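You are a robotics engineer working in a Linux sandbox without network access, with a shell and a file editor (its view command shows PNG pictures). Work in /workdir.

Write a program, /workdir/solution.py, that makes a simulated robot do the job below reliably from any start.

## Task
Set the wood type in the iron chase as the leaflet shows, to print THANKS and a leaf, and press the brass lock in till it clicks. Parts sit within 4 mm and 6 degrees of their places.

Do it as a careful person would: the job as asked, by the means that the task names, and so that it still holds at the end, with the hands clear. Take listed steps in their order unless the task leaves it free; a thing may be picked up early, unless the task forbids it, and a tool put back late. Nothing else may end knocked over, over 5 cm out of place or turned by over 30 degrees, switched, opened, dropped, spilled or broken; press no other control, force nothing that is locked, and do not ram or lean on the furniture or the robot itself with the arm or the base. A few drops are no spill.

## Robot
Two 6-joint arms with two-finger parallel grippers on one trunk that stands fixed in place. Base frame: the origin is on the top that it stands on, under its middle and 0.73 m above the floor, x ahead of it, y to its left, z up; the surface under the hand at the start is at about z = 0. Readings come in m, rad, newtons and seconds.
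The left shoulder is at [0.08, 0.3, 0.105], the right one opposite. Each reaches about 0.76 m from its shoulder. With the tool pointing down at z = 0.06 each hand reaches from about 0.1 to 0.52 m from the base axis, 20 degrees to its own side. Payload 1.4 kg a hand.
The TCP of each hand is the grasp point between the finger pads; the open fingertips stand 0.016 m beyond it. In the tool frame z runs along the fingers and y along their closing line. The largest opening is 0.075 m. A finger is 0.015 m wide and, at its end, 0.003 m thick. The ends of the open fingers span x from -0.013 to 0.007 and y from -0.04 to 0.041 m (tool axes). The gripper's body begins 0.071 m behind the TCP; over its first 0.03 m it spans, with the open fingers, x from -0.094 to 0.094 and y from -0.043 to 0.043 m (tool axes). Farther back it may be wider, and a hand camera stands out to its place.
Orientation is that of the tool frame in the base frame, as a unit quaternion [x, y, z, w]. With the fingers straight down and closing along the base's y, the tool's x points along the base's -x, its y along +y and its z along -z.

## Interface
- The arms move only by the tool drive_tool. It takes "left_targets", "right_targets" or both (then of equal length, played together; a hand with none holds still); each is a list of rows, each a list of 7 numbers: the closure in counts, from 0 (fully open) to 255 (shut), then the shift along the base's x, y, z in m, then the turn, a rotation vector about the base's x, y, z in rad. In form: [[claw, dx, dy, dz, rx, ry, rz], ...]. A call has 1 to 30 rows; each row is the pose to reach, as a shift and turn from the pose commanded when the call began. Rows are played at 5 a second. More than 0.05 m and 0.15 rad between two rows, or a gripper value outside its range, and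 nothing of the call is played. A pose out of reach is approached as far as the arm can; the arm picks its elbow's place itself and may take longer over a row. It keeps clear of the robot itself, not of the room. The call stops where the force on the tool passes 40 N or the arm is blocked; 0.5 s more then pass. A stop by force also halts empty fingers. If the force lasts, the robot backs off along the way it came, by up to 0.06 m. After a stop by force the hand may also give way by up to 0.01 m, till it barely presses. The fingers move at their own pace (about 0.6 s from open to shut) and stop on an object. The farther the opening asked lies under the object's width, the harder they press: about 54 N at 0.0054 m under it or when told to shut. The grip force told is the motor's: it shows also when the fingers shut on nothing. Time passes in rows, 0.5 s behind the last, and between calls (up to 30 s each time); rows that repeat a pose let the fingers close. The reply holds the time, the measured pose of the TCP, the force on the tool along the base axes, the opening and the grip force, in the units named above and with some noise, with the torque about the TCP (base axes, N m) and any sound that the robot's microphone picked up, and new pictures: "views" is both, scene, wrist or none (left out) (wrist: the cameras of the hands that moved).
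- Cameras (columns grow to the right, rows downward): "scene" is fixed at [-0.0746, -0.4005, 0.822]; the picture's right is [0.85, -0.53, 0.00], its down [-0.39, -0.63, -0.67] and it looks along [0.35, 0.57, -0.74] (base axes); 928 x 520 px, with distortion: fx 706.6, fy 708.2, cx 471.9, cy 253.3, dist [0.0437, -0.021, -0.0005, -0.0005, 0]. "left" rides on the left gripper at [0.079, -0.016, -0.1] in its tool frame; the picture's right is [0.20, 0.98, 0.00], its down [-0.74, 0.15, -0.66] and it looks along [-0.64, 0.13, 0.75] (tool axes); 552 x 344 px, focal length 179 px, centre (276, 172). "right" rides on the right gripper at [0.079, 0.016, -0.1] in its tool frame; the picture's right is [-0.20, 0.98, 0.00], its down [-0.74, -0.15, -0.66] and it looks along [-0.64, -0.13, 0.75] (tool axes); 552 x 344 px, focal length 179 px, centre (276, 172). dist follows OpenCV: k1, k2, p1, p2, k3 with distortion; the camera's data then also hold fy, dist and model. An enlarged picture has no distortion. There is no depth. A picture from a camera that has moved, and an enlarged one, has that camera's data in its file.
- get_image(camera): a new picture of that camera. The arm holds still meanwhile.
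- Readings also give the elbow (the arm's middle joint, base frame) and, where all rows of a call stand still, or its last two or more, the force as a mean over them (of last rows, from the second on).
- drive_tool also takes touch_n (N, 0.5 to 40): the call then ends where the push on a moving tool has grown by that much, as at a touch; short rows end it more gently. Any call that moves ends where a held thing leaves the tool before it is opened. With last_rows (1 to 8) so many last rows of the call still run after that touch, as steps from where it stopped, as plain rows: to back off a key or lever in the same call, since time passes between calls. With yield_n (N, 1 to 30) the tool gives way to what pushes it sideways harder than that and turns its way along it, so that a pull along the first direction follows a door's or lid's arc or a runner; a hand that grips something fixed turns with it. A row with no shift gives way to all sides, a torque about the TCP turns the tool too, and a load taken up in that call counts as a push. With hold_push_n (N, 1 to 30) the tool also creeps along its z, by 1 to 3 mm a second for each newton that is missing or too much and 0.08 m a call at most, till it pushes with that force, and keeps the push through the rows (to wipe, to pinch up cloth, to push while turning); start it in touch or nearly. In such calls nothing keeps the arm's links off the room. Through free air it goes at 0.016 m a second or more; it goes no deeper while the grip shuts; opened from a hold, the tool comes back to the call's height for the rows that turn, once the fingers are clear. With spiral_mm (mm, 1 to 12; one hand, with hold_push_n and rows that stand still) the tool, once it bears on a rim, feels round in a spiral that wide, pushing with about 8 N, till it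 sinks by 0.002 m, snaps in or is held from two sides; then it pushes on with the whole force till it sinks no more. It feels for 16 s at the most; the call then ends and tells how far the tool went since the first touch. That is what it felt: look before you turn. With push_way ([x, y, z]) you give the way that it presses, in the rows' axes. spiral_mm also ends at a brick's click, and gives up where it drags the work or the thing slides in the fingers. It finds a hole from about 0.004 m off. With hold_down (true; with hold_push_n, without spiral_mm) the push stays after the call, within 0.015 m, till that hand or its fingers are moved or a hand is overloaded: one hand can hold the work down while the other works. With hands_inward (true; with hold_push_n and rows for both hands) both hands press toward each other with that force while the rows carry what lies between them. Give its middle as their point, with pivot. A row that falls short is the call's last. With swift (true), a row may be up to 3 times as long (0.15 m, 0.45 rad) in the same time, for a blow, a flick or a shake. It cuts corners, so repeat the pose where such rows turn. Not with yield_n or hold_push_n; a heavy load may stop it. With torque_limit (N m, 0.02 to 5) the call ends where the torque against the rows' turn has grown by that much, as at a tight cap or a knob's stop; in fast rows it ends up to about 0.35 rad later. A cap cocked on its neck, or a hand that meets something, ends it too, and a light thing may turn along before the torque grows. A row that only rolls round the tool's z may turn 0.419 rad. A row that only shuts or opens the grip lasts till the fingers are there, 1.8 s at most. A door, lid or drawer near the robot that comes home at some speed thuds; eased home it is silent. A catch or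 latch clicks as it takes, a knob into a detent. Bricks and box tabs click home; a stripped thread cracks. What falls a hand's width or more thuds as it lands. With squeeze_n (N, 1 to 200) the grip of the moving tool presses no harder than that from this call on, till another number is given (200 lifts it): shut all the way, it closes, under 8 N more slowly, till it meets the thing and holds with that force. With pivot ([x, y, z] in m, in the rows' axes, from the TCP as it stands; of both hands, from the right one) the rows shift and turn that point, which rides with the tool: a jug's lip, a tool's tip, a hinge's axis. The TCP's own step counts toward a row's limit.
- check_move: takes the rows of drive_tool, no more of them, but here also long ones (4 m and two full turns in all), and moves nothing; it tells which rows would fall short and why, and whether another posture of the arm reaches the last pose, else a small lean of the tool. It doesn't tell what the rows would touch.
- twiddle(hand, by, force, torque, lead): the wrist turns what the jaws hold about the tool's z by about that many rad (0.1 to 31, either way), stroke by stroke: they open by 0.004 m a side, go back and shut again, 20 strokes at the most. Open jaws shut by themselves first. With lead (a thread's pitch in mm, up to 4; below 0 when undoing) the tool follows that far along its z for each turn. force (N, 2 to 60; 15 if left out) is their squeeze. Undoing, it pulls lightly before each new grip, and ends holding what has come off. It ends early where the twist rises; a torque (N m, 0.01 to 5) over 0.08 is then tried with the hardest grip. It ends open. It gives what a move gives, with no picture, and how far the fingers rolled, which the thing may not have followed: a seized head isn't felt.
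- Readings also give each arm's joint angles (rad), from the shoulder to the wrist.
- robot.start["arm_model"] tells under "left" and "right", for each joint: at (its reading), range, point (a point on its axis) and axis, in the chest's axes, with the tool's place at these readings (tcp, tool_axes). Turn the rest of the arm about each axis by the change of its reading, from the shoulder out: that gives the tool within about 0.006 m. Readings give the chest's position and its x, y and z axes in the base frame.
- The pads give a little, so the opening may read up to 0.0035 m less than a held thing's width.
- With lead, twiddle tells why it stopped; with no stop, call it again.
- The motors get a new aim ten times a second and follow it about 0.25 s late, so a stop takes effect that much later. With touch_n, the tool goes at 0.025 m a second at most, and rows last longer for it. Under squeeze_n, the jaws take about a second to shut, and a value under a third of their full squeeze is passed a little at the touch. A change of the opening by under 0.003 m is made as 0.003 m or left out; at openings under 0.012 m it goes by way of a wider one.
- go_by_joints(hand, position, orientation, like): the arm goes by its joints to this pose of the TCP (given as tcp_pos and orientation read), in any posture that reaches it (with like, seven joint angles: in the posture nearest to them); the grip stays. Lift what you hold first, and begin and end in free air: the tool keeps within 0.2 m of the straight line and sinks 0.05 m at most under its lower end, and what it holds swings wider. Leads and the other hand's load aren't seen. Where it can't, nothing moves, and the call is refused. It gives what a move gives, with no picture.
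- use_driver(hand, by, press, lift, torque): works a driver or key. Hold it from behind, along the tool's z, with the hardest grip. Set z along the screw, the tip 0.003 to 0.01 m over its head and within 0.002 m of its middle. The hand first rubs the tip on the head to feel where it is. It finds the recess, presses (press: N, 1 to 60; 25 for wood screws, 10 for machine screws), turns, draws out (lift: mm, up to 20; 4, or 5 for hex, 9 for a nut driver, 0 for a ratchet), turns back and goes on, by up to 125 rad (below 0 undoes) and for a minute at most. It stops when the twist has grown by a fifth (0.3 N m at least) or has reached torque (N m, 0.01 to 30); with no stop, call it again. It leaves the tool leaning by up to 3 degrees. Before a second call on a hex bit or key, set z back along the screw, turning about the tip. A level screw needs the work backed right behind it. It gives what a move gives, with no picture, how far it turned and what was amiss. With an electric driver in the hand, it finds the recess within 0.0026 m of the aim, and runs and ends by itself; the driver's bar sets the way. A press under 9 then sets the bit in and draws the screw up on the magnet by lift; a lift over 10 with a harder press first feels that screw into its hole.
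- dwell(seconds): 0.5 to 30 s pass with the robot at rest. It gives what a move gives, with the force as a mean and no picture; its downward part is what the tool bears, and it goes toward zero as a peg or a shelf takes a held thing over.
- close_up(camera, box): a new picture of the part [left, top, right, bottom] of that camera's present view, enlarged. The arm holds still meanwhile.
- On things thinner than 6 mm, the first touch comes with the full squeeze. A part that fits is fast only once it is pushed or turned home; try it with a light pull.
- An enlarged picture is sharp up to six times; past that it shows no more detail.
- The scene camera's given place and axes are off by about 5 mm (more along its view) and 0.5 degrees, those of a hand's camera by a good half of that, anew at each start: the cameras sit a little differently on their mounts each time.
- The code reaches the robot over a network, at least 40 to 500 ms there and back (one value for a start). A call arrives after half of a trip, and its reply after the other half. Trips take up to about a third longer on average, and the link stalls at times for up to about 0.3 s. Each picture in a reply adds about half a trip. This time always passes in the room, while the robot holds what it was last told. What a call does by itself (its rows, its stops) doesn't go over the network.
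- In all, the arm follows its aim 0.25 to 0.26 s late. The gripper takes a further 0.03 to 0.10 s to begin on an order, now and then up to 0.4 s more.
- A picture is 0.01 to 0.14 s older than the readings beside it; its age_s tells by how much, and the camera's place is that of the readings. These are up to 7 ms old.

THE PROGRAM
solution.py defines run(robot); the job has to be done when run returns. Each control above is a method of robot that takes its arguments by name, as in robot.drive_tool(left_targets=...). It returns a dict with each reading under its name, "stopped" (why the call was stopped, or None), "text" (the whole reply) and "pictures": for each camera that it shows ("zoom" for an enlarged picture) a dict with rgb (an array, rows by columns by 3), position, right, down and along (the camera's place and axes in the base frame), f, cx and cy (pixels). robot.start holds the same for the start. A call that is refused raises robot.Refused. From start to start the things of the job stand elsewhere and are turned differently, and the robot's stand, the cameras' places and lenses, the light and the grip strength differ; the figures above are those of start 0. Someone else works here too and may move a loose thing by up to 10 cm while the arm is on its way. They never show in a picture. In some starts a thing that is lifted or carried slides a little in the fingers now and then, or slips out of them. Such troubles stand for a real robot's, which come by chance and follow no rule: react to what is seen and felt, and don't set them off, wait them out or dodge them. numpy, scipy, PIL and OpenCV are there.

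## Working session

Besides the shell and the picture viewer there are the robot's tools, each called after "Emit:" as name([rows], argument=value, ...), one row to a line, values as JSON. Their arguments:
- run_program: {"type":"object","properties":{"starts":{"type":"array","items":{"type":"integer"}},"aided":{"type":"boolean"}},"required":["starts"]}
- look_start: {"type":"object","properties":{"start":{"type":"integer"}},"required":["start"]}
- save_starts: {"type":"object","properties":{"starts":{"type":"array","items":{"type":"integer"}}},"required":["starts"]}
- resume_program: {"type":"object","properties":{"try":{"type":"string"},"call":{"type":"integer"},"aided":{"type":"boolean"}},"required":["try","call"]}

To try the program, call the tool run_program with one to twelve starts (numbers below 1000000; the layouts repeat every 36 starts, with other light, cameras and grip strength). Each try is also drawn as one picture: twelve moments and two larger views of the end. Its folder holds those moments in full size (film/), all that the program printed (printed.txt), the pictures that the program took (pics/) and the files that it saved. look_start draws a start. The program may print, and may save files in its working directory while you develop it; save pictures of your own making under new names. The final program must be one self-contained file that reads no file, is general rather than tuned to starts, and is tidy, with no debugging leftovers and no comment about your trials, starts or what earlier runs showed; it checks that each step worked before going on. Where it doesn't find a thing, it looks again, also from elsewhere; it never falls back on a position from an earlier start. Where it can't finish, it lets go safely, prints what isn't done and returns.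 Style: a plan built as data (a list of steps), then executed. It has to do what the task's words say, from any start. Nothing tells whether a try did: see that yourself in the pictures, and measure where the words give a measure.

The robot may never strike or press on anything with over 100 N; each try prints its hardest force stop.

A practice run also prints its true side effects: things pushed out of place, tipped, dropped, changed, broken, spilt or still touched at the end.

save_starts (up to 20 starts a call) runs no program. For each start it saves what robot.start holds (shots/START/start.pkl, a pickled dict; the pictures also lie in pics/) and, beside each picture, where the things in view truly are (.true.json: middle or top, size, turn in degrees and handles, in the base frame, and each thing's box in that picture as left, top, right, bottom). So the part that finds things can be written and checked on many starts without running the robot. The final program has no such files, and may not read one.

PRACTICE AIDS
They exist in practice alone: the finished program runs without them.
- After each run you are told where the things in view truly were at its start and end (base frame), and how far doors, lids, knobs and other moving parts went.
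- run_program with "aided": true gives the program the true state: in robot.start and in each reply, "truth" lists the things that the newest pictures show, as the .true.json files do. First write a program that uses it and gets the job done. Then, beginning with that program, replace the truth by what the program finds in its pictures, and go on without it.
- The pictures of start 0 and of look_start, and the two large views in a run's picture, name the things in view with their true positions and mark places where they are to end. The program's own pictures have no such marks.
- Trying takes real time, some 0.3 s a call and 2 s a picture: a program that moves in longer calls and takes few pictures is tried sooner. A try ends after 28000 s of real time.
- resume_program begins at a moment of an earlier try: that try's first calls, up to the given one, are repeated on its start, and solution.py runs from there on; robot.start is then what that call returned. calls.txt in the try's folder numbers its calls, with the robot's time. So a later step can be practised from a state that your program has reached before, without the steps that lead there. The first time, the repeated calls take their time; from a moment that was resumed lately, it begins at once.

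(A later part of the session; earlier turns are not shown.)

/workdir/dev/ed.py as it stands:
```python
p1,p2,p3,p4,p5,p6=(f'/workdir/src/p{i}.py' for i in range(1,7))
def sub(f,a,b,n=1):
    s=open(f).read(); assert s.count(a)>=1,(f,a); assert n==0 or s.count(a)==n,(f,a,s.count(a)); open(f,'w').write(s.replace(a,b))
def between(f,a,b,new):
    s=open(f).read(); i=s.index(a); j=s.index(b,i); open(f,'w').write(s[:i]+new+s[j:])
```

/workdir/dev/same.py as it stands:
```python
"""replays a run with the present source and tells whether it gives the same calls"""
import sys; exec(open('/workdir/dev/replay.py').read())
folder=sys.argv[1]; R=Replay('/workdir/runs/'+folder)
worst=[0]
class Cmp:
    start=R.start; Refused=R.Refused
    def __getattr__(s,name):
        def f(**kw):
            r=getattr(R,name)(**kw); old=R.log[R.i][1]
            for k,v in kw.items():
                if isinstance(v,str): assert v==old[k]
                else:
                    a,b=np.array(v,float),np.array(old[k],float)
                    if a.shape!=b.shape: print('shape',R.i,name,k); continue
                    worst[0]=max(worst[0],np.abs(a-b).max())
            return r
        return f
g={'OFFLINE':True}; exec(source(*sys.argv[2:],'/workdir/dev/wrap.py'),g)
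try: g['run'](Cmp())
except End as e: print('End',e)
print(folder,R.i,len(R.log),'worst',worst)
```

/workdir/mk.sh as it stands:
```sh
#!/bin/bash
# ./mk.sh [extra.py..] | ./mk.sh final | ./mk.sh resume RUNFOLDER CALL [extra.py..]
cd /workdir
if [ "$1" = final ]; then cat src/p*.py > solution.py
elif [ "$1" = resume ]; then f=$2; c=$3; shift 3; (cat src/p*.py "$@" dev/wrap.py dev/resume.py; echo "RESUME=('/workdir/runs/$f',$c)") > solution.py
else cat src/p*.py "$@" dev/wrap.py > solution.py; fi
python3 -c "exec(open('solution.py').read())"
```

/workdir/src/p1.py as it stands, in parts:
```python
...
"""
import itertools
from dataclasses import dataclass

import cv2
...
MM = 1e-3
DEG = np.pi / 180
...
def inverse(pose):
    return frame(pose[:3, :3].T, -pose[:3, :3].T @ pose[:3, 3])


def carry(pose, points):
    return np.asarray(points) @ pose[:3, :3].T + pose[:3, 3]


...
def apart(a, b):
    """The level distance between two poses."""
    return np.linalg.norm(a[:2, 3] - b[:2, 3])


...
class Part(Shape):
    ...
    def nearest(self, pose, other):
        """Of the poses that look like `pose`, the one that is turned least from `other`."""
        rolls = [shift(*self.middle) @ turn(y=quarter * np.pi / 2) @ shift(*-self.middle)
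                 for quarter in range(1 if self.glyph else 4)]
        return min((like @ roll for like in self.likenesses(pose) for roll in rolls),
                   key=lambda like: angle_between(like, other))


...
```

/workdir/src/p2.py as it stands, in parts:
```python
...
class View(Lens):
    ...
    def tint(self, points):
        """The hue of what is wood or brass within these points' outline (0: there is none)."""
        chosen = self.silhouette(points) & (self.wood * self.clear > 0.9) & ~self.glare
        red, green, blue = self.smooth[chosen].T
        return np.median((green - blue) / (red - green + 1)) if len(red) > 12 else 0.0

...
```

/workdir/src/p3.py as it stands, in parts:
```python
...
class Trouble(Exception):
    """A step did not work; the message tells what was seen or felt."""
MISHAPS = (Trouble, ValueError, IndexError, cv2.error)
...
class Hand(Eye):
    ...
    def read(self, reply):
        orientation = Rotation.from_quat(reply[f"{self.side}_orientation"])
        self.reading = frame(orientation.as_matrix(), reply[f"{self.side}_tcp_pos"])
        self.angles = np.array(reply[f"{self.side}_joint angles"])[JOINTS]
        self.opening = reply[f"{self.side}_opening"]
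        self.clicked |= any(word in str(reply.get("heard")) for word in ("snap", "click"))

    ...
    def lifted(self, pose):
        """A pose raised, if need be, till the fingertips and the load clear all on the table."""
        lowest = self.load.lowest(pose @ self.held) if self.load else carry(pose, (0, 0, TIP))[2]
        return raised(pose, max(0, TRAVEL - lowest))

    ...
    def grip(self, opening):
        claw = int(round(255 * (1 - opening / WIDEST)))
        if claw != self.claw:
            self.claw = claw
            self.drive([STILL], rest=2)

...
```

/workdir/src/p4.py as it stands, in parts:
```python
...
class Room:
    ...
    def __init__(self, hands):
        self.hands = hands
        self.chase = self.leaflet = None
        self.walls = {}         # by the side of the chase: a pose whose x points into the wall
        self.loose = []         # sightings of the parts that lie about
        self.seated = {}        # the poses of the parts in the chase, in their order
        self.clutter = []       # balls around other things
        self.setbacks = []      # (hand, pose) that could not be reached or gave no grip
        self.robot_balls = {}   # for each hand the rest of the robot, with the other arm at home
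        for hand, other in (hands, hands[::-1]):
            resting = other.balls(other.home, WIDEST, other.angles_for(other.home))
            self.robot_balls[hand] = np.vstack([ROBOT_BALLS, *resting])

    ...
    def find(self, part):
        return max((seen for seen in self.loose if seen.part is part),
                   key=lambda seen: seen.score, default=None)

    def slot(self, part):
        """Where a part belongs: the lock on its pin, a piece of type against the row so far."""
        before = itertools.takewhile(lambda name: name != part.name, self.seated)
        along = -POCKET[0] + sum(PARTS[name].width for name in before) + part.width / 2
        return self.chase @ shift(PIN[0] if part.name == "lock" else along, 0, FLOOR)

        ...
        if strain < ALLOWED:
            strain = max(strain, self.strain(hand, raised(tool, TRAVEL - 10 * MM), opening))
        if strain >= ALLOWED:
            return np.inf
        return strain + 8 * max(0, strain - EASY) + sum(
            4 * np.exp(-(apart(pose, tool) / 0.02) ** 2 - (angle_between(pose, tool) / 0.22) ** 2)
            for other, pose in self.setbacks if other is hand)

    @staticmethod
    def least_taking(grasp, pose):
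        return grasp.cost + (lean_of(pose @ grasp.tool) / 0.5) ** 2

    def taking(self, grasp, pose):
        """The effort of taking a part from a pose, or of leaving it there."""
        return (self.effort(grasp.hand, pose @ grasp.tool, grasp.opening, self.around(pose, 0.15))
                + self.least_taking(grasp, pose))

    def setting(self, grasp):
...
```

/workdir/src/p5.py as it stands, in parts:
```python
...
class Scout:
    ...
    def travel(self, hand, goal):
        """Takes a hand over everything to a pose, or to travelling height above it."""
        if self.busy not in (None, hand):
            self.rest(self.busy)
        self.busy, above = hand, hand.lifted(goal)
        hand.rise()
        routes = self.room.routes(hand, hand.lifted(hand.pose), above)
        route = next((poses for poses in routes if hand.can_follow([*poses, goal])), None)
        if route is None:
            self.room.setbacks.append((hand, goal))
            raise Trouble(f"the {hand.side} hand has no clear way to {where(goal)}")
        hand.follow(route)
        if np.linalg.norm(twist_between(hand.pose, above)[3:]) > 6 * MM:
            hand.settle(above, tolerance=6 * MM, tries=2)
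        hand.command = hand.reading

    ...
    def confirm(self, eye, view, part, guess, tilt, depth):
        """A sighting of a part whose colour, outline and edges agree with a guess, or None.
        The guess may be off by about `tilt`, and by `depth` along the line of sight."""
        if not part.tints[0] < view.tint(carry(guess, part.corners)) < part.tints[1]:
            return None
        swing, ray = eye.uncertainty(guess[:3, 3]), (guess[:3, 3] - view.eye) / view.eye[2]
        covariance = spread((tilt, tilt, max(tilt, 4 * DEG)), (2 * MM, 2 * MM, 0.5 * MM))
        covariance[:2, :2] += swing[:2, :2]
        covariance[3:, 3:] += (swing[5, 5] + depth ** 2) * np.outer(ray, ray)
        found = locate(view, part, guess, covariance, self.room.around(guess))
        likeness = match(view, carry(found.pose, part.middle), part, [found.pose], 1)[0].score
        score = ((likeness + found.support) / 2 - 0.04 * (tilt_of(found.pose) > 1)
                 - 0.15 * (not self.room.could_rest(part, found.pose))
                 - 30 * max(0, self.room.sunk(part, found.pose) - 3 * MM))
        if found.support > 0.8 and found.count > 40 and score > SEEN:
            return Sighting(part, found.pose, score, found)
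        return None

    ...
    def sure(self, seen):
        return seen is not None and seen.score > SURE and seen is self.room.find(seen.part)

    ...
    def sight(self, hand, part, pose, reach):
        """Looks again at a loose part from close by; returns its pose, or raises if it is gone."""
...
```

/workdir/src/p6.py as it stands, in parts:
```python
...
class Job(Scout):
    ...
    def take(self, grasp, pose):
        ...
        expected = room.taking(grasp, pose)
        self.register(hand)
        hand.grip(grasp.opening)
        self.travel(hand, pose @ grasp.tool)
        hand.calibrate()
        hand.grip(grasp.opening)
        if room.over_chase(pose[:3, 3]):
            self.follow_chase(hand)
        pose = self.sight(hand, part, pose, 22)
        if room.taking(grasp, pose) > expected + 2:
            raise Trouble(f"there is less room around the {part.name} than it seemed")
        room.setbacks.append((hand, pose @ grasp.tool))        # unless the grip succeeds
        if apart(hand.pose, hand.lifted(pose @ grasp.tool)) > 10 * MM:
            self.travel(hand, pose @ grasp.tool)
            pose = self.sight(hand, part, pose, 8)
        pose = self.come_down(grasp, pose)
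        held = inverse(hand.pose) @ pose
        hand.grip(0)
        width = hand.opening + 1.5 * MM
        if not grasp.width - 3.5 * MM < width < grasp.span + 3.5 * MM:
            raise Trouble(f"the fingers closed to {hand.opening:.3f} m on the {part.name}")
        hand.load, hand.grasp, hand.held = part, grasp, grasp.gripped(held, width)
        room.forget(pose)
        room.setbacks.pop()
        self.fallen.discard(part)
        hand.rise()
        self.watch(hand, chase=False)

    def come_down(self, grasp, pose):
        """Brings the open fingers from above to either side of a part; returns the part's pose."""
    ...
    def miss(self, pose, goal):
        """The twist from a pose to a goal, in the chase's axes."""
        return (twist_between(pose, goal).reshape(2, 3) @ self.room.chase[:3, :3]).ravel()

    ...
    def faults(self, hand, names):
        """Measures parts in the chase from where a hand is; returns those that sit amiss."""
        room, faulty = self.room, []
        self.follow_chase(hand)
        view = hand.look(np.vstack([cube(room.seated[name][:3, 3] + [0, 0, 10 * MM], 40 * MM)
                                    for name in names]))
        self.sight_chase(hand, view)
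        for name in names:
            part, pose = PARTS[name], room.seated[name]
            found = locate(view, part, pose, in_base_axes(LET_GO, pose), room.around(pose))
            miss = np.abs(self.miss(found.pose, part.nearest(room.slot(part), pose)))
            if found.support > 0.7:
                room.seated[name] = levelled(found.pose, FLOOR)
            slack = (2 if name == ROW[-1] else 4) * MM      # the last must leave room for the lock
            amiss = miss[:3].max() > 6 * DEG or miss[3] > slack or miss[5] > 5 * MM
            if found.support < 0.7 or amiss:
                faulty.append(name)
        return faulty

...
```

```bash
cd /workdir && cat > /tmp/e.py <<'EOF'
exec(open('/workdir/dev/ed.py').read())
sub(p1,"import itertools\n","import itertools\nfrom contextlib import contextmanager\n")
sub(p4,'''    @staticmethod
    def least_taking(''','''    @contextmanager
    def attempt(self, hand, pose):
        """Notes a hand's pose as a setback if what is done there runs into trouble."""
        try:
            yield
        except MISHAPS:
            self.setbacks.append((hand, pose))
            raise

    @staticmethod
    def least_taking(''')
sub(p4,"# (hand, pose) that could not be reached or gave no grip","# (hand, pose) that could not be reached or gave no view or grip")
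between(p6,"        pose = self.sight(hand, part, pose, 22)\n","        hand.load, hand.grasp, hand.held =",'''        with room.attempt(hand, pose @ grasp.tool):
            pose = self.sight(hand, part, pose, 22)
        if room.taking(grasp, pose) > expected + 2:
            raise Trouble(f"there is less room around the {part.name} than it seemed")
        with room.attempt(hand, pose @ grasp.tool):
            if apart(hand.pose, hand.lifted(pose @ grasp.tool)) > 10 * MM:
                self.travel(hand, pose @ grasp.tool)
                pose = self.sight(hand, part, pose, 8)
            pose = self.come_down(grasp, pose)
            held = inverse(hand.pose) @ pose
            hand.grip(0)
            width = hand.opening + 1.5 * MM
            if not grasp.width - 3.5 * MM < width < grasp.span + 3.5 * MM:
                raise Trouble(f"the fingers closed to {hand.opening:.3f} m on the {part.name}")
''')
sub(p6,"        room.setbacks.pop()\n","")
sub(p5,"            self.room.setbacks.append((hand, goal))\n","            self.room.setbacks += [(hand, goal)] * 3\n")
sub(p5,'''        The guess may be off by about `tilt`, and by `depth` along the line of sight."""
        if not part.tints[0] < view.tint(carry(guess, part.corners)) < part.tints[1]:
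            return None
''','''        The guess may be off by about `tilt`, and by `depth` along the line of sight.  Sheen
        changes a colour, so it is not asked for again where the part has been seen before."""
        known = self.room.find(part)
        if not (self.sure(known) and apart(known.pose, guess) < 25 * MM
                or part.tints[0] < view.tint(carry(guess, part.corners)) < part.tints[1]):
            return None
''')
EOF
python3 /tmp/e.py; awk 'length>100 {print FILENAME": "FNR}' src/p*.py; ./mk.sh; (python3 dev/same.py 029_start91 | tail -2 > /tmp/o1.txt &); python3 dev/same.py 025_start50 | tail -2;  cat /tmp/o1.txt; sed -n 200,372p src/p3.py
```

```text
The type is set and the lock has clicked home.
025_start50 392 393 worst [0]
        offset = point - tool[:3, 3] - self.extra()[3:]
        return lever(offset) @ np.c_[jacobian, np.eye(6)[:, 3:5], np.eye(6)]

    def angles_for(self, pose):
        """The joint readings at which the tool would truly have this pose, or None."""
        angles = self.arm.solve(moved(pose, -self.extra()))
        return None if angles is None else angles - self.error[:6]

    def leeway(self, angles):
        """How far the nearest joint is from its limit, or the elbow from stretching out."""
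        room = np.minimum(angles - self.arm.limits[:, 0], self.arm.limits[:, 1] - angles)
        return min(room.min(), 0.5 * (angles[2] - 0.69))

    def balls(self, pose, opening, angles):
        """Balls (x, y, z, radius) that cover the fingers, the hand and wrist, and the upper arm."""
        finger = FINGER_BALLS + [0, opening / 2, 0, 0]
        fingers, hand = (np.c_[carry(pose, local[:, :3]), local[:, 3]] for local in (
            np.vstack([finger, finger * [1, -1, 1, 1]]), HAND_BALLS * [1, self.mirror, 1, 1]))
        _, jacobian, joints = self.arm.forward(angles + self.error[:6])
        _, shoulder, elbow, wrist, knuckle, _ = joints + self.extra()[3:]
        forearm = np.c_[[wrist, knuckle + 0.022 * jacobian[:3, 4]], [0.04] * 2]
        upper_arm = np.c_[np.linspace(shoulder, elbow, 6), [0.03] * 6]
        return fingers, np.vstack([hand, forearm]), upper_arm

    def polar(self, pose):
        """A pose as bearing, reach and height from the arm's foot, then its roll and its lean."""
        bearing = self.arm.bearing(pose[:3, 3])
        yaw, lean = heading(turn(z=-bearing) @ pose)
        reach = np.linalg.norm(pose[:2, 3] - self.arm.base[:2])
        return np.r_[bearing, reach, pose[2, 3], yaw, lean]

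    def from_polar(self, bearing, reach, height, roll=0.0, *lean):
        local = tool_pose((reach, 0, height), roll, lean or (0, 0, 0))
        return shift(*self.arm.base) @ turn(z=bearing) @ local

    @property
    def home(self):
        """The resting pose."""
        return self.from_polar(0, 0.2, LOOK_HIGH)

    def lifted(self, pose):
        """A pose raised, if need be, till the fingertips and the load clear all on the table."""
        lowest = self.load.lowest(pose @ self.held) if self.load else carry(pose, (0, 0, TIP))[2]
        return raised(pose, max(0, TRAVEL - lowest))

    # -- moving --

    def send(self, control, twists, **options):
        """Gives a control rows for this hand; returns the reply and whether all is in reach."""
        rows = [[self.claw, *map(float, twist[3:]), *map(float, twist[:3])] for twist in twists]
        try:
            reply = control(**{f"{self.side}_targets": rows}, **options)
        except self.robot.Refused as refusal:
            raise Trouble(f"a move of the {self.side} arm was refused: {refusal}") from None
        return reply, not any("out of reach" in key or "fall short" in key for key in reply)

    def drive(self, twists, rest=2, **options):
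        """Plays twists from the commanded pose and rests at the last."""
        before = self.reading
        reply, reached = self.send(self.robot.drive_tool, twists + twists[-1:] * rest, **options)
        self.read(reply)
        played = reached and not reply["stopped"]
        self.command = moved(self.command, twists[-1]) if played else self.reading
        step = twist_between(before, self.reading)
        keep = np.exp(-(np.linalg.norm(step[3:]) + 0.05 * np.linalg.norm(step[:3])) / 0.3)
        fade = np.r_[np.ones(8), np.full(6, keep)]
        self.error = self.error * fade
        self.doubt = self.doubt * np.outer(fade, fade)
        self.doubt[8:, 8:] += self.PLAY * (1 - keep ** 2) + spread(0.05 * DEG, 0.3 * MM)
        if reply["stopped"] and not options:
            raise Trouble(f"the {self.side} arm {reply['stopped']}")

    def readings_for(self, poses):
        """What the tool would read at these true poses."""
        angles, readings = self.angles_for(self.pose), []
        here = self.arm.forward(self.angles if angles is None else angles)[0]
        for pose in poses:
            angles = self.angles_for(pose)
            if angles is None:
                raise Trouble(f"the {self.side} arm can't reach {where(pose)}")
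            readings.append(moved(self.reading, twist_between(here, self.arm.forward(angles)[0])))
        return readings

    def can_follow(self, poses):
        """Asks the robot whether it could move through these true poses."""
        poses = poses[::-1][::len(poses) // 25 + 1][::-1]
        twists = [twist_between(self.reading, row) for row in self.readings_for(poses)]
        for before, twist in zip(twists, twists[1:]):       # a turn goes on past half a circle
            if np.linalg.norm(twist[:3] - before[:3]) > np.pi:
                twist[:3] *= 1 - 2 * np.pi / np.linalg.norm(twist[:3])
        return self.send(self.robot.check_move, twists)[1]

    def follow(self, poses):
        """Moves through true poses, one to a row."""
        origin, readings = self.reading, self.readings_for(poses)
        while readings:
            rows, readings = readings[:20], readings[20:]
            self.drive([twist_between(origin, row) for row in rows], rest=0 if readings else 2)
            origin = rows[-1]

    def line(self, goal, step=12 * MM, lag=30 * MM):
        """Moves straight to a nearby pose, or leans gently on what is in the way."""
        self.follow(straight(self.pose, goal, step))
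        if self.lag > lag:
            self.relax()
            raise Trouble(f"something holds the {self.side} hand back")

    def relax(self, share=1.0):
        """Leans less on things: the command comes back by a share toward where the hand is."""
        self.drive([share * twist_between(self.command, pose)
                    for pose in straight(self.command, self.reading, 15 * MM)], rest=1)

    def settle(self, goal, tolerance=1.5 * MM, tries=3):
        """Moves to a nearby pose and makes up for what the joints' friction keeps back."""
        for _ in range(tries):
            self.line(goal, lag=17 * MM)
            miss = twist_between(self.pose, goal)
            if np.linalg.norm(miss[3:]) < tolerance and np.linalg.norm(miss[:3]) < 1 * DEG:
                return

    def rise(self):
        goal = self.lifted(self.pose)
        if goal[2, 3] > self.pose[2, 3] + 4 * MM:
            self.settle(goal, tolerance=6 * MM)

    def push(self, force):
        """Presses along the fingers with a force, then draws back till the hand is free."""
        self.drive([STILL], rest=14, hold_push_n=force)
        pressed = self.reading
        back = np.r_[0, 0, 0, -6 * MM * pressed[:3, 2]]
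        for _ in range(6):
            self.drive([back, 2 * back, 3 * back], rest=1)
            if self.reading[2, 3] > pressed[2, 3] + 8 * MM:
                break
        self.command = self.reading

    def holds(self):
        return self.load is not None and self.opening > self.grasp.width - 6 * MM

    def grip(self, opening):
        claw = int(round(255 * (1 - opening / WIDEST)))
        if claw != self.claw:
            self.claw = claw
            self.drive([STILL], rest=2)

    # -- looking --

    def look(self, points=None):
        """A view of these points of the room (None: the whole field), with the fingers masked."""
        return self.masked(self.close_up(self.side, points), self.opening)

    def masked(self, picture, opening):
        tool = self.pose
        view = View(picture, tool @ self.mount, self.gains)
        margin = view.f * (0.012 if self.clarity else 0.05)
        for side in (-1, 1):
            view.hide(carry(tool, finger_outline(self.mirror, side, opening)), margin)
        view.hide(carry(tool, PALM), margin)
        return view

    def calibrate(self):
        """Finds the camera's true place on the hand from the wide open fingertips, unless these
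        have once shown clearly."""
        if self.clarity < 0.4:
            self.grip(WIDEST)
            tips = [finger_outline(self.mirror, side, 0.095)[:TIP_POINTS] for side in (-1, 1)]
            view = self.look(carry(self.pose, np.vstack(tips)))
            view.pose = self.given
            offset, clarity = camera_offset(view, self.mirror, WIDEST)
            if clarity > self.clarity and np.linalg.norm(offset) < 16 * MM:
                self.mount, self.clarity = shift(*offset) @ self.given, clarity
```

```bash
cat /tmp/o1.txt
```

```text
(no output)
```

Emit:
run_program(starts=[46,226,262], aided=true)

```text
start 46: the program ran to its end; ended at 580 s after 495 calls; force stops 0; side effects: none; picture: runs/030_start46/film.png
truly, at the start (base frame, m): leaf block middle [0.061, 0.65, 0.012], turned 7.0 degrees; letter s block middle [0.367, 0.486, 0.012], turned 115.0 degrees; letter k block middle [0.218, 0.451, 0.012], turned -155.0 degrees; letter n block middle [0.311, 0.35, 0.012], turned 19.0 degrees; letter a block middle [0.326, 0.229, 0.012], turned -111.0 degrees; letter h block middle [0.366, 0.635, 0.012], turned -44.0 degrees; brass lock middle [0.128, 0.251, 0.011], turned -158.0 degrees; leaf pane middle [0.43, -0.264, 0.01], turned -93.0 degrees; leaf pane middle [0.295, -0.276, 0.01], turned 38.0 degrees; leaf pane middle [0.429, 0.172, 0.01], turned 134.0 degrees; leaf pane middle [0.295, 0.165, 0.01], turned 91.0 degrees; thanks type leaflet middle [0.539, 0.491, 0.133], turned -79.0 degrees; leaf pane middle [0.194, -0.258, 0.01], turned -94.0 degrees; leaf pane middle [0.43, 0.093, 0.01], turned 35.0 degrees; leaf pane middle [0.315, 0.093, 0.01], turned -165.0 degrees; leaf frame middle [0.31, -0.092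, 0.006], turned -90.0 degrees
truly, at the end (base frame, m): leaf block middle [0.289, 0.59, 0.024], turned -90.0 degrees; letter s block middle [0.289, 0.565, 0.024], turned 90.0 degrees; letter k block middle [0.289, 0.544, 0.024], turned -90.0 degrees; letter n block middle [0.289, 0.521, 0.024], turned 90.0 degrees; letter a block middle [0.29, 0.496, 0.024], turned -90.0 degrees; letter h block middle [0.29, 0.472, 0.024], turned -90.0 degrees; letter t block middle [0.29, 0.45, 0.024], turned -90.0 degrees; brass lock middle [0.29, 0.426, 0.023], turned 91.0 degrees; leaf pane middle [0.295, -0.276, 0.01], turned 38.0 degrees; leaf pane middle [0.194, -0.258, 0.01], turned -94.0 degrees; leaf pane middle [0.295, 0.165, 0.01], turned 91.0 degrees; leaf pane middle [0.187, 0.159, 0.01], turned 89.0 degrees; leaf pane middle [0.43, -0.264, 0.01], turned -93.0 degrees; iron chase middle [0.29, 0.51, 0.012], turned -90.0 degrees; leaf frame middle [0.31, -0.092, 0.006], turned -90.0 degrees; leaf pane middle [0.429, 0.172, 0.01], turned 134.0 degrees
N: the N does not sit as it should; trying again
lock: the right hand has no clear way to (0.125, 0.237, 0.027); trying again
lock: there is less room around the lock than it seemed; trying again
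The type is set and the lock has clicked home.

start 226: the program ran to its end; ended at 470 s after 466 calls; force stops 0; side effects: none; picture: runs/030_start226/film.png
truly, at the start (base frame, m): leaf block middle [0.061, 0.65, 0.012], turned 7.0 degrees; letter s block middle [0.367, 0.486, 0.012], turned 115.0 degrees; letter k block middle [0.218, 0.451, 0.012], turned -155.0 degrees; letter n block middle [0.311, 0.35, 0.012], turned 19.0 degrees; letter a block middle [0.326, 0.229, 0.012], turned -111.0 degrees; letter h block middle [0.366, 0.635, 0.012], turned -44.0 degrees; letter t block middle [0.169, 0.622, 0.012], turned 142.0 degrees; leaf pane middle [0.43, -0.264, 0.01], turned -93.0 degrees; leaf pane middle [0.295, -0.276, 0.01], turned 38.0 degrees; leaf pane middle [0.429, 0.172, 0.01], turned 134.0 degrees; leaf pane middle [0.295, 0.165, 0.01], turned 91.0 degrees; thanks type leaflet middle [0.539, 0.491, 0.133], turned -79.0 degrees; leaf pane middle [0.194, -0.258, 0.01], turned -94.0 degrees; leaf pane middle [0.43, 0.093, 0.01], turned 35.0 degrees; leaf pane middle [0.315, 0.093, 0.01], turned -165.0 degrees; leaf frame middle [0.31, -0.092, 0.006], turned -90.0 degrees
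truly, at the end (base frame, m): leaf block middle [0.29, 0.59, 0.024], turned -90.0 degrees; letter s block middle [0.29, 0.565, 0.024], turned 90.0 degrees; letter k block middle [0.29, 0.544, 0.024], turned -90.0 degrees; letter n block middle [0.29, 0.521, 0.024], turned 90.0 degrees; letter a block middle [0.29, 0.496, 0.024], turned -90.0 degrees; letter h block middle [0.29, 0.472, 0.024], turned -90.0 degrees; letter t block middle [0.29, 0.449, 0.024], turned -90.0 degrees; brass lock middle [0.29, 0.426, 0.023], turned 90.0 degrees; leaf pane middle [0.295, -0.276, 0.01], turned 38.0 degrees; leaf pane middle [0.194, -0.258, 0.01], turned -94.0 degrees; leaf pane middle [0.295, 0.165, 0.01], turned 91.0 degrees; leaf pane middle [0.187, 0.159, 0.01], turned 89.0 degrees; leaf pane middle [0.43, -0.264, 0.01], turned -93.0 degrees; leaf pane middle [0.315, 0.093, 0.01], turned -165.0 degrees; leaf frame middle [0.31, -0.092, 0.006], turned -90.0 degrees; leaf pane middle [0.429, 0.172, 0.01], turned 134.0 degrees
lock: there is less room around the lock than it seemed; trying again
inspect: these do not seem to sit as they should: lock; trying again
inspect: these do not seem to sit as they should: lock; trying again
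The type is set and the lock has clicked home.

start 262: the program ran to its end; ended at 459 s after 434 calls; force stops 0; side effects: none; picture: runs/030_start262/film.png
truly, at the start (base frame, m): leaf block middle [0.061, 0.65, 0.012], turned 7.0 degrees; letter s block middle [0.367, 0.486, 0.012], turned 115.0 degrees; letter k block middle [0.218, 0.451, 0.012], turned -155.0 degrees; letter n block middle [0.311, 0.35, 0.012], turned 19.0 degrees; letter a block middle [0.326, 0.229, 0.012], turned -111.0 degrees; letter h block middle [0.366, 0.635, 0.012], turned -44.0 degrees; letter t block middle [0.169, 0.622, 0.012], turned 142.0 degrees; brass lock middle [0.128, 0.251, 0.011], turned -158.0 degrees; leaf pane middle [0.43, -0.264, 0.01], turned -93.0 degrees; leaf pane middle [0.295, -0.276, 0.01], turned 38.0 degrees; leaf pane middle [0.429, 0.172, 0.01], turned 134.0 degrees; leaf pane middle [0.295, 0.165, 0.01], turned 91.0 degrees; thanks type leaflet middle [0.539, 0.491, 0.133], turned -79.0 degrees; leaf pane middle [0.194, -0.258, 0.01], turned -94.0 degrees; leaf pane middle [0.43, 0.093, 0.01], turned 35.0 degrees; leaf pane middle [0.315, 0.093, 0.01], turned -165.0 degrees
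truly, at the end (base frame, m): leaf block middle [0.29, 0.59, 0.024], turned -90.0 degrees; letter s block middle [0.29, 0.565, 0.024], turned -90.0 degrees; letter k block middle [0.29, 0.544, 0.024], turned -90.0 degrees; letter n block middle [0.29, 0.521, 0.024], turned 90.0 degrees; letter a block middle [0.289, 0.496, 0.024], turned -90.0 degrees; letter h block middle [0.29, 0.472, 0.024], turned -90.0 degrees; letter t block middle [0.29, 0.449, 0.024], turned -90.0 degrees; brass lock middle [0.29, 0.426, 0.023], turned 90.0 degrees; leaf pane middle [0.295, -0.276, 0.01], turned 38.0 degrees; leaf pane middle [0.194, -0.258, 0.01], turned -94.0 degrees; leaf pane middle [0.295, 0.165, 0.01], turned 91.0 degrees; leaf pane middle [0.187, 0.159, 0.01], turned 89.0 degrees; leaf pane middle [0.43, -0.264, 0.01], turned -93.0 degrees; iron chase middle [0.29, 0.51, 0.012], turned -90.0 degrees; leaf frame middle [0.31, -0.092, 0.006], turned -90.0 degrees; leaf pane middle [0.429, 0.172, 0.01], turned 134.0 degrees
leaf: the leaf is no longer at (0.043, 0.642, 0.000); trying again
lock: the right hand has no clear way to (0.128, 0.235, 0.027); trying again
lock: there is less room around the lock than it seemed; trying again
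The type is set and the lock has clicked home.
```

```bash
cd /workdir && for r in 030_start46 029_start46 029_start154; do echo == $r; grep -B7 -A5 "does not sit" runs/$r/dbg.txt | cut -c1-230; done; echo; tail -14 runs/030_start226/dbg.txt | cut -c1-330
```

```text
== 030_start46
[196]   watch ch:1.00/131 K:1.00/56 inch [-0.7 -0.2  0.1 -3.0  1.2 31.5] held [-0.2  0.4 -0.0  1.3  0.3  0.2] lag [ 0.2 -0.6 -0.8]
[198]   watch ch:1.00/131 K:1.00/75 inch [-0.7 -0.2  0.1 -2.8  0.7 27.9] held [-0.2  0.4 -0.1  1.3  0.2  0.2] lag [-0.2 -0.4 -0.6]
[200]   watch ch:1.00/129 K:1.00/86 inch [-0.7 -0.3  0.0 -2.5  0.4 27.1] held [-0.2  0.4 -0.0  1.3  0.2  0.2] lag [-0.3 -0.3 -0.6]
[202]   watch ch:0.98/131 K:1.00/138 inch [-0.7 -0.3 -0.2 -2.5  0.4 18.3] held [-0.2  0.4 -0.0  1.3  0.3  0.2] lag [-0.6 -0.6 -0.8]
[205]   watch ch:0.96/129 K:0.98/93 inch [-1.1 -2.1 -0.5 -8.5  0.3 14.4] held [-0.2  0.4 -0.0  1.3  0.3  0.2] lag [0.2 9.4 0.5]
[208]   watch ch:0.97/113 K:1.00/106 inch [-1.1 -2.3 -0.4 -8.0 -0.0 13.0] held [-0.2  0.4 -0.0  1.3  0.3  0.2] lag [ 0.5  6.7 -2.6]
[214]   faults ['N'] ch:0.98/268 ch:0.69/133 K:1.00/140 N:1.00/275 K [ 1.0  0.2 -0.0 -3.3  0.3 -0.0] N [ 1.2 -0.4  0.2 -4.3  0.4  0.3]
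[214] PRINT N: the N does not sit as it should; trying again
[215] plan N (278,519,12 92d t0) left y0 lean0 w32/32 g8 c0 e0.2 via None cpu 27
[220]   sight ch:1.00/301 N:0.93/201 (278,520,12 92d t1) TRUE n [290 520  24] 90d t0
[223]   sight N:0.99/270 (278,519,12 92d t1) TRUE n [290 520  24] 90d t0
[230]   watch N:1.00/267 LIFTED 0.031 (280,520,54 92d t1) held [-0.1  0.1  0.0  0.7  0.2  0.2] lag [0.2 0.2 0.7]
[234]   watch ch:1.00/327 ch:1.00/165 K:0.12/5 S:1.00/21 inch [  0.0   0.3  -0.4 -12.0   0.2  54.3] held [-0.1  0.1  0.0  0.7  0.2  0.2] lag [0.0 0.0 0.0]
== 029_start46
[140]   watch ch:0.99/156 S:0.00/0 leaf:0.94/34 inch [ -0.4  -0.1   0.4 -26.6  -4.2  40.0] held [-0.2  0.6  0.0  0.6  0.3 -0.7] lag [ 3.0 -1.0  1.2]
[142]   watch ch:0.94/187 S:0.72/13 leaf:0.87/33 inch [ -0.1   0.4   0.4 -27.9  -0.3  37.4] held [-0.2  0.6  0.0  0.6  0.3 -0.7] lag [ 3.1 -2.1 -2.0]
[144]   watch ch:0.97/157 S:1.00/63 inch [ -0.1   0.3   0.3 -26.6  -0.3  29.0] held [-0.2  0.6  0.0  0.6  0.3 -0.7] lag [ 3.3 -2.3 -1.1]
[146]   watch ch:0.99/122 S:0.95/106 inch [ -0.1   0.3   0.4 -25.1   0.7  18.5] held [-0.2  0.6  0.0  0.6  0.3 -0.7] lag [ 2.5 -1.0 -1.7]
[149]   watch ch:1.00/116 S:0.99/95 inch [ -0.8  -1.2  -0.0 -32.8   0.5  14.3] held [-0.2  0.6  0.0  0.6  0.3 -0.7] lag [ 3.6  7.3 -0.4]
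[152]   watch ch:0.97/113 S:0.99/103 inch [ -0.9  -1.4  -0.2 -31.7   0.0  13.6] held [-0.2  0.6  0.0  0.6  0.3 -0.8] lag [ 3.2  5.8 -4.2]
[158]   faults ['K'] ch:1.00/339 ch:0.86/234 S:1.00/131 K:1.00/240 S [ 1.2  0.3 -0.2 -1.4  0.1  0.8] K [ 1.0 -0.3 -0.2 -4.0  0.5 -0.1]
[158] PRINT K: the K does not sit as it should; trying again
[159] plan K (277,543,12 -88d t0) left y180 lean0 w32/32 g8 c0 e0.2 via None cpu 17
[165]   sight ch:1.00/327 K:0.99/199 (277,543,12 -88d t1) TRUE k [289 542  24] -90d t0
[167]   sight K:0.99/207 (277,543,11 -88d t1) TRUE k [289 542  24] -90d t0
[172]   watch K:1.00/212 LIFTED 0.031 (278,542,49 -88d t1) held [ 0.1  0.5  0.0 -0.0  0.2  0.4] lag [-0.6  1.4  1.5]
[176]   watch ch:1.00/356 ch:1.00/186 S:1.00/5 leaf:1.00/45 inch [ -0.3  -0.0  -0.4 -34.4   0.4  52.2] held [ 0.1  0.5  0.0 -0.0  0.2  0.5] lag [0.0 0.0 0.0]
== 029_start154
[313]   watch ch:0.99/151 H:0.88/52 inch [ 0.3  0.3  0.3 64.8  0.5 35.9] held [-0.0 -0.3 -0.0 -0.3  0.2 -1.8] lag [ 0.2 -0.2 -1.7]
[315]   watch ch:0.96/174 H:1.00/76 inch [ 0.2  0.5  0.3 65.4  0.0 30.7] held [-0.0 -0.3 -0.0 -0.3  0.2 -1.8] lag [ 0.6  0.1 -2.4]
[317]   watch ch:0.94/162 H:1.00/85 inch [ 0.2  0.5  0.3 65.2  0.3 27.4] held [-0.0 -0.3 -0.0 -0.3  0.2 -1.8] lag [ 0.1 -0.2 -1.7]
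[319]   watch ch:0.95/146 H:1.00/144 inch [ 0.0  0.3  0.3 65.5 -0.1 17.5] held [-0.0 -0.3 -0.0 -0.3  0.2 -1.8] lag [-0.1  0.3 -1.3]
[322]   watch ch:0.90/132 H:1.00/109 inch [-0.1 -1.1 -0.0 60.0 -0.4 15.3] held [-0.0 -0.3 -0.0 -0.3  0.2 -1.8] lag [ 1.1  8.1 -1.0]
[325]   watch ch:0.98/130 H:1.00/139 inch [-0.0 -1.5 -0.0 61.4 -0.4 14.0] held [-0.0 -0.4 -0.0 -0.4  0.2 -1.8] lag [ 0.7  6.8 -5.0]
[331]   faults ['T'] ch:0.99/303 ch:0.76/174 H:1.00/220 T:1.00/171 H [ 0.7  0.4  0.4 -0.5  0.3  0.2] T [ 0.5 -0.3 -1.1 -2.6  0.1  0.7]
[331] PRINT T: the T does not sit as it should; trying again
[332] plan T (294,450,12 -89d t0) left y180 lean0 w32/32 g8 c0 e0.2 via None cpu 20
[337]   sight ch:1.00/431 T:0.97/145 (294,449,11 -88d t1) TRUE t [290 448  24] -89d t0
[339]   sight T:0.91/140 (294,449,11 -88d t1) TRUE t [290 448  24] -89d t0
[344]   watch T:0.99/134 LIFTED 0.0308 (295,447,49 -88d t1) held [-0.0 -0.1  0.1  0.5  0.2  0.4] lag [-0.6  1.0  2.8]
[348]   watch ch:1.00/326 ch:0.96/169 H:0.26/10 A:1.00/51 inch [-0.4  0.2 -0.1 59.6  0.2 53.5] held [ 0.0 -0.1  0.1  0.5  0.2  0.4] lag [0.0 0.0 0.0]

[425] TEXT heard: snap
[430] register left ch:0.99/189 ch:0.96/147 lock:0.96/88 ch:0.96/134 lock:0.93/64 err [ 0.9  0.9 -0.4  0.2  0.2 -1.1] [ 5.0 11.9] cal 0.57 [-4.2 -0.7  1.2]
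[435]   faults [] ch:0.92/415 ch:1.00/620 leaf:0.94/154 S:1.00/125 K:1.00/164 N:1.00/132 leaf [ 0.4 -0.1 -0.1  0.3 -0.5  2.0] S [-0.2  0.0 -0.2 -0.2 -0.1  1.9] K [-0.4 -0.0  0.2 -0.4 -0.2  1.4] N [ 0.6 -0.4  0.1 -0.4  1.0  0.5]
[439]   faults ['lock'] ch:0.87/389 ch:0.99/649 A:1.00/152 H:1.00/177 T:1.00/140 lock:0.91/69 A [-0.4  0.5  0.3 -0.0  0.2  1.7] H [0.1 0.0 0.1 0.0 0.2 1.0] T [ 0.2  0.7  0.1 -1.2  0.4  1.0] lock [-1.3 -0.3  0.5 -0.5 -2.3  6.3]
[442]   faults ['lock'] ch:0.79/367 ch:0.97/448 lock:0.93/74 lock [-3.1 -0.6 -0.1 -0.2 -2.6  5.8]
[442] PRINT inspect: these do not seem to sit as they should: lock; trying again
[447]   faults [] ch:0.87/383 ch:1.00/606 leaf:0.95/156 S:1.00/125 K:1.00/164 N:1.00/132 leaf [ 0.4 -0.4 -0.1  0.4 -0.5  2.0] S [-0.4  0.1 -0.0 -0.1 -0.1  2.1] K [-0.6  0.2  0.1 -0.3 -0.2  1.4] N [ 0.3 -0.1  0.2 -0.5  0.9  0.6]
[451]   faults ['lock'] ch:0.84/390 ch:0.97/623 A:1.00/152 H:1.00/183 T:1.00/140 lock:0.88/69 A [-0.7  0.6  0.4 -0.1  0.2  1.7] H [0.0 0.0 0.1 0.0 0.2 1.1] T [ 0.2 -0.1  0.1 -0.8  0.4  1.0] lock [-0.9 -0.7  0.2 -0.1 -2.0  5.2]
[454]   faults ['lock'] ch:0.81/366 ch:0.97/447 lock:0.91/71 lock [-1.7 -0.2 -0.0 -0.1 -2.0  5.0]
[454] PRINT inspect: these do not seem to sit as they should: lock; trying again
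[459]   faults [] ch:0.91/403 ch:1.00/616 leaf:0.96/160 S:1.00/126 K:1.00/165 N:1.00/134 leaf [ 0.2 -0.1 -0.1  0.4 -0.5  2.1] S [-0.4 -0.0 -0.1  0.0 -0.2  2.2] K [-0.6  0.3  0.1 -0.4 -0.2  1.4] N [ 0.4  0.2  0.3 -0.6  0.9  0.5]
[463]   faults [] ch:0.82/369 ch:0.98/643 A:1.00/153 H:1.00/179 T:1.00/139 lock:0.90/72 A [-0.8  0.6  0.3  0.1  0.1  1.8] H [ 0.1  0.2  0.1 -0.0  0.2  1.0] T [ 0.4  0.2 -0.0 -0.9  0.6  0.8] lock [-1.8 -0.6  0.1  0.1 -1.7  4.3]
[463] PRINT The type is set and the lock has clicked home.
[466] cpu 36 pics 178
```

```bash
cd /workdir && cat > /tmp/e.py <<'EOF'
exec(open('/workdir/dev/ed.py').read())
sub(p6,'''            miss = np.abs(self.miss(found.pose, part.nearest(room.slot(part), pose)))
''','''            *turns, along, _, rise = self.miss(part.nearest(room.slot(part), pose), found.pose)
''')
sub(p6,'''            amiss = miss[:3].max() > 6 * DEG or miss[3] > slack or miss[5] > 5 * MM
''','''            amiss = np.abs(turns).max() > 6 * DEG or abs(along) > slack or rise > 5 * MM
''')
EOF
python3 /tmp/e.py; awk 'length>100 {print FILENAME": "FNR}' src/p*.py; ./mk.sh; (python3 dev/same.py 030_start262 2>&1| tail -2 > /tmp/o1.txt &); python3 dev/same.py 030_start46 | tail -2; sleep 5; cat /tmp/o1.txt; cp -r src bak/src_031
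```

```text
The type is set and the lock has clicked home.
030_start46 495 496 worst [0]
The type is set and the lock has clicked home.
030_start262 434 435 worst [0]
```

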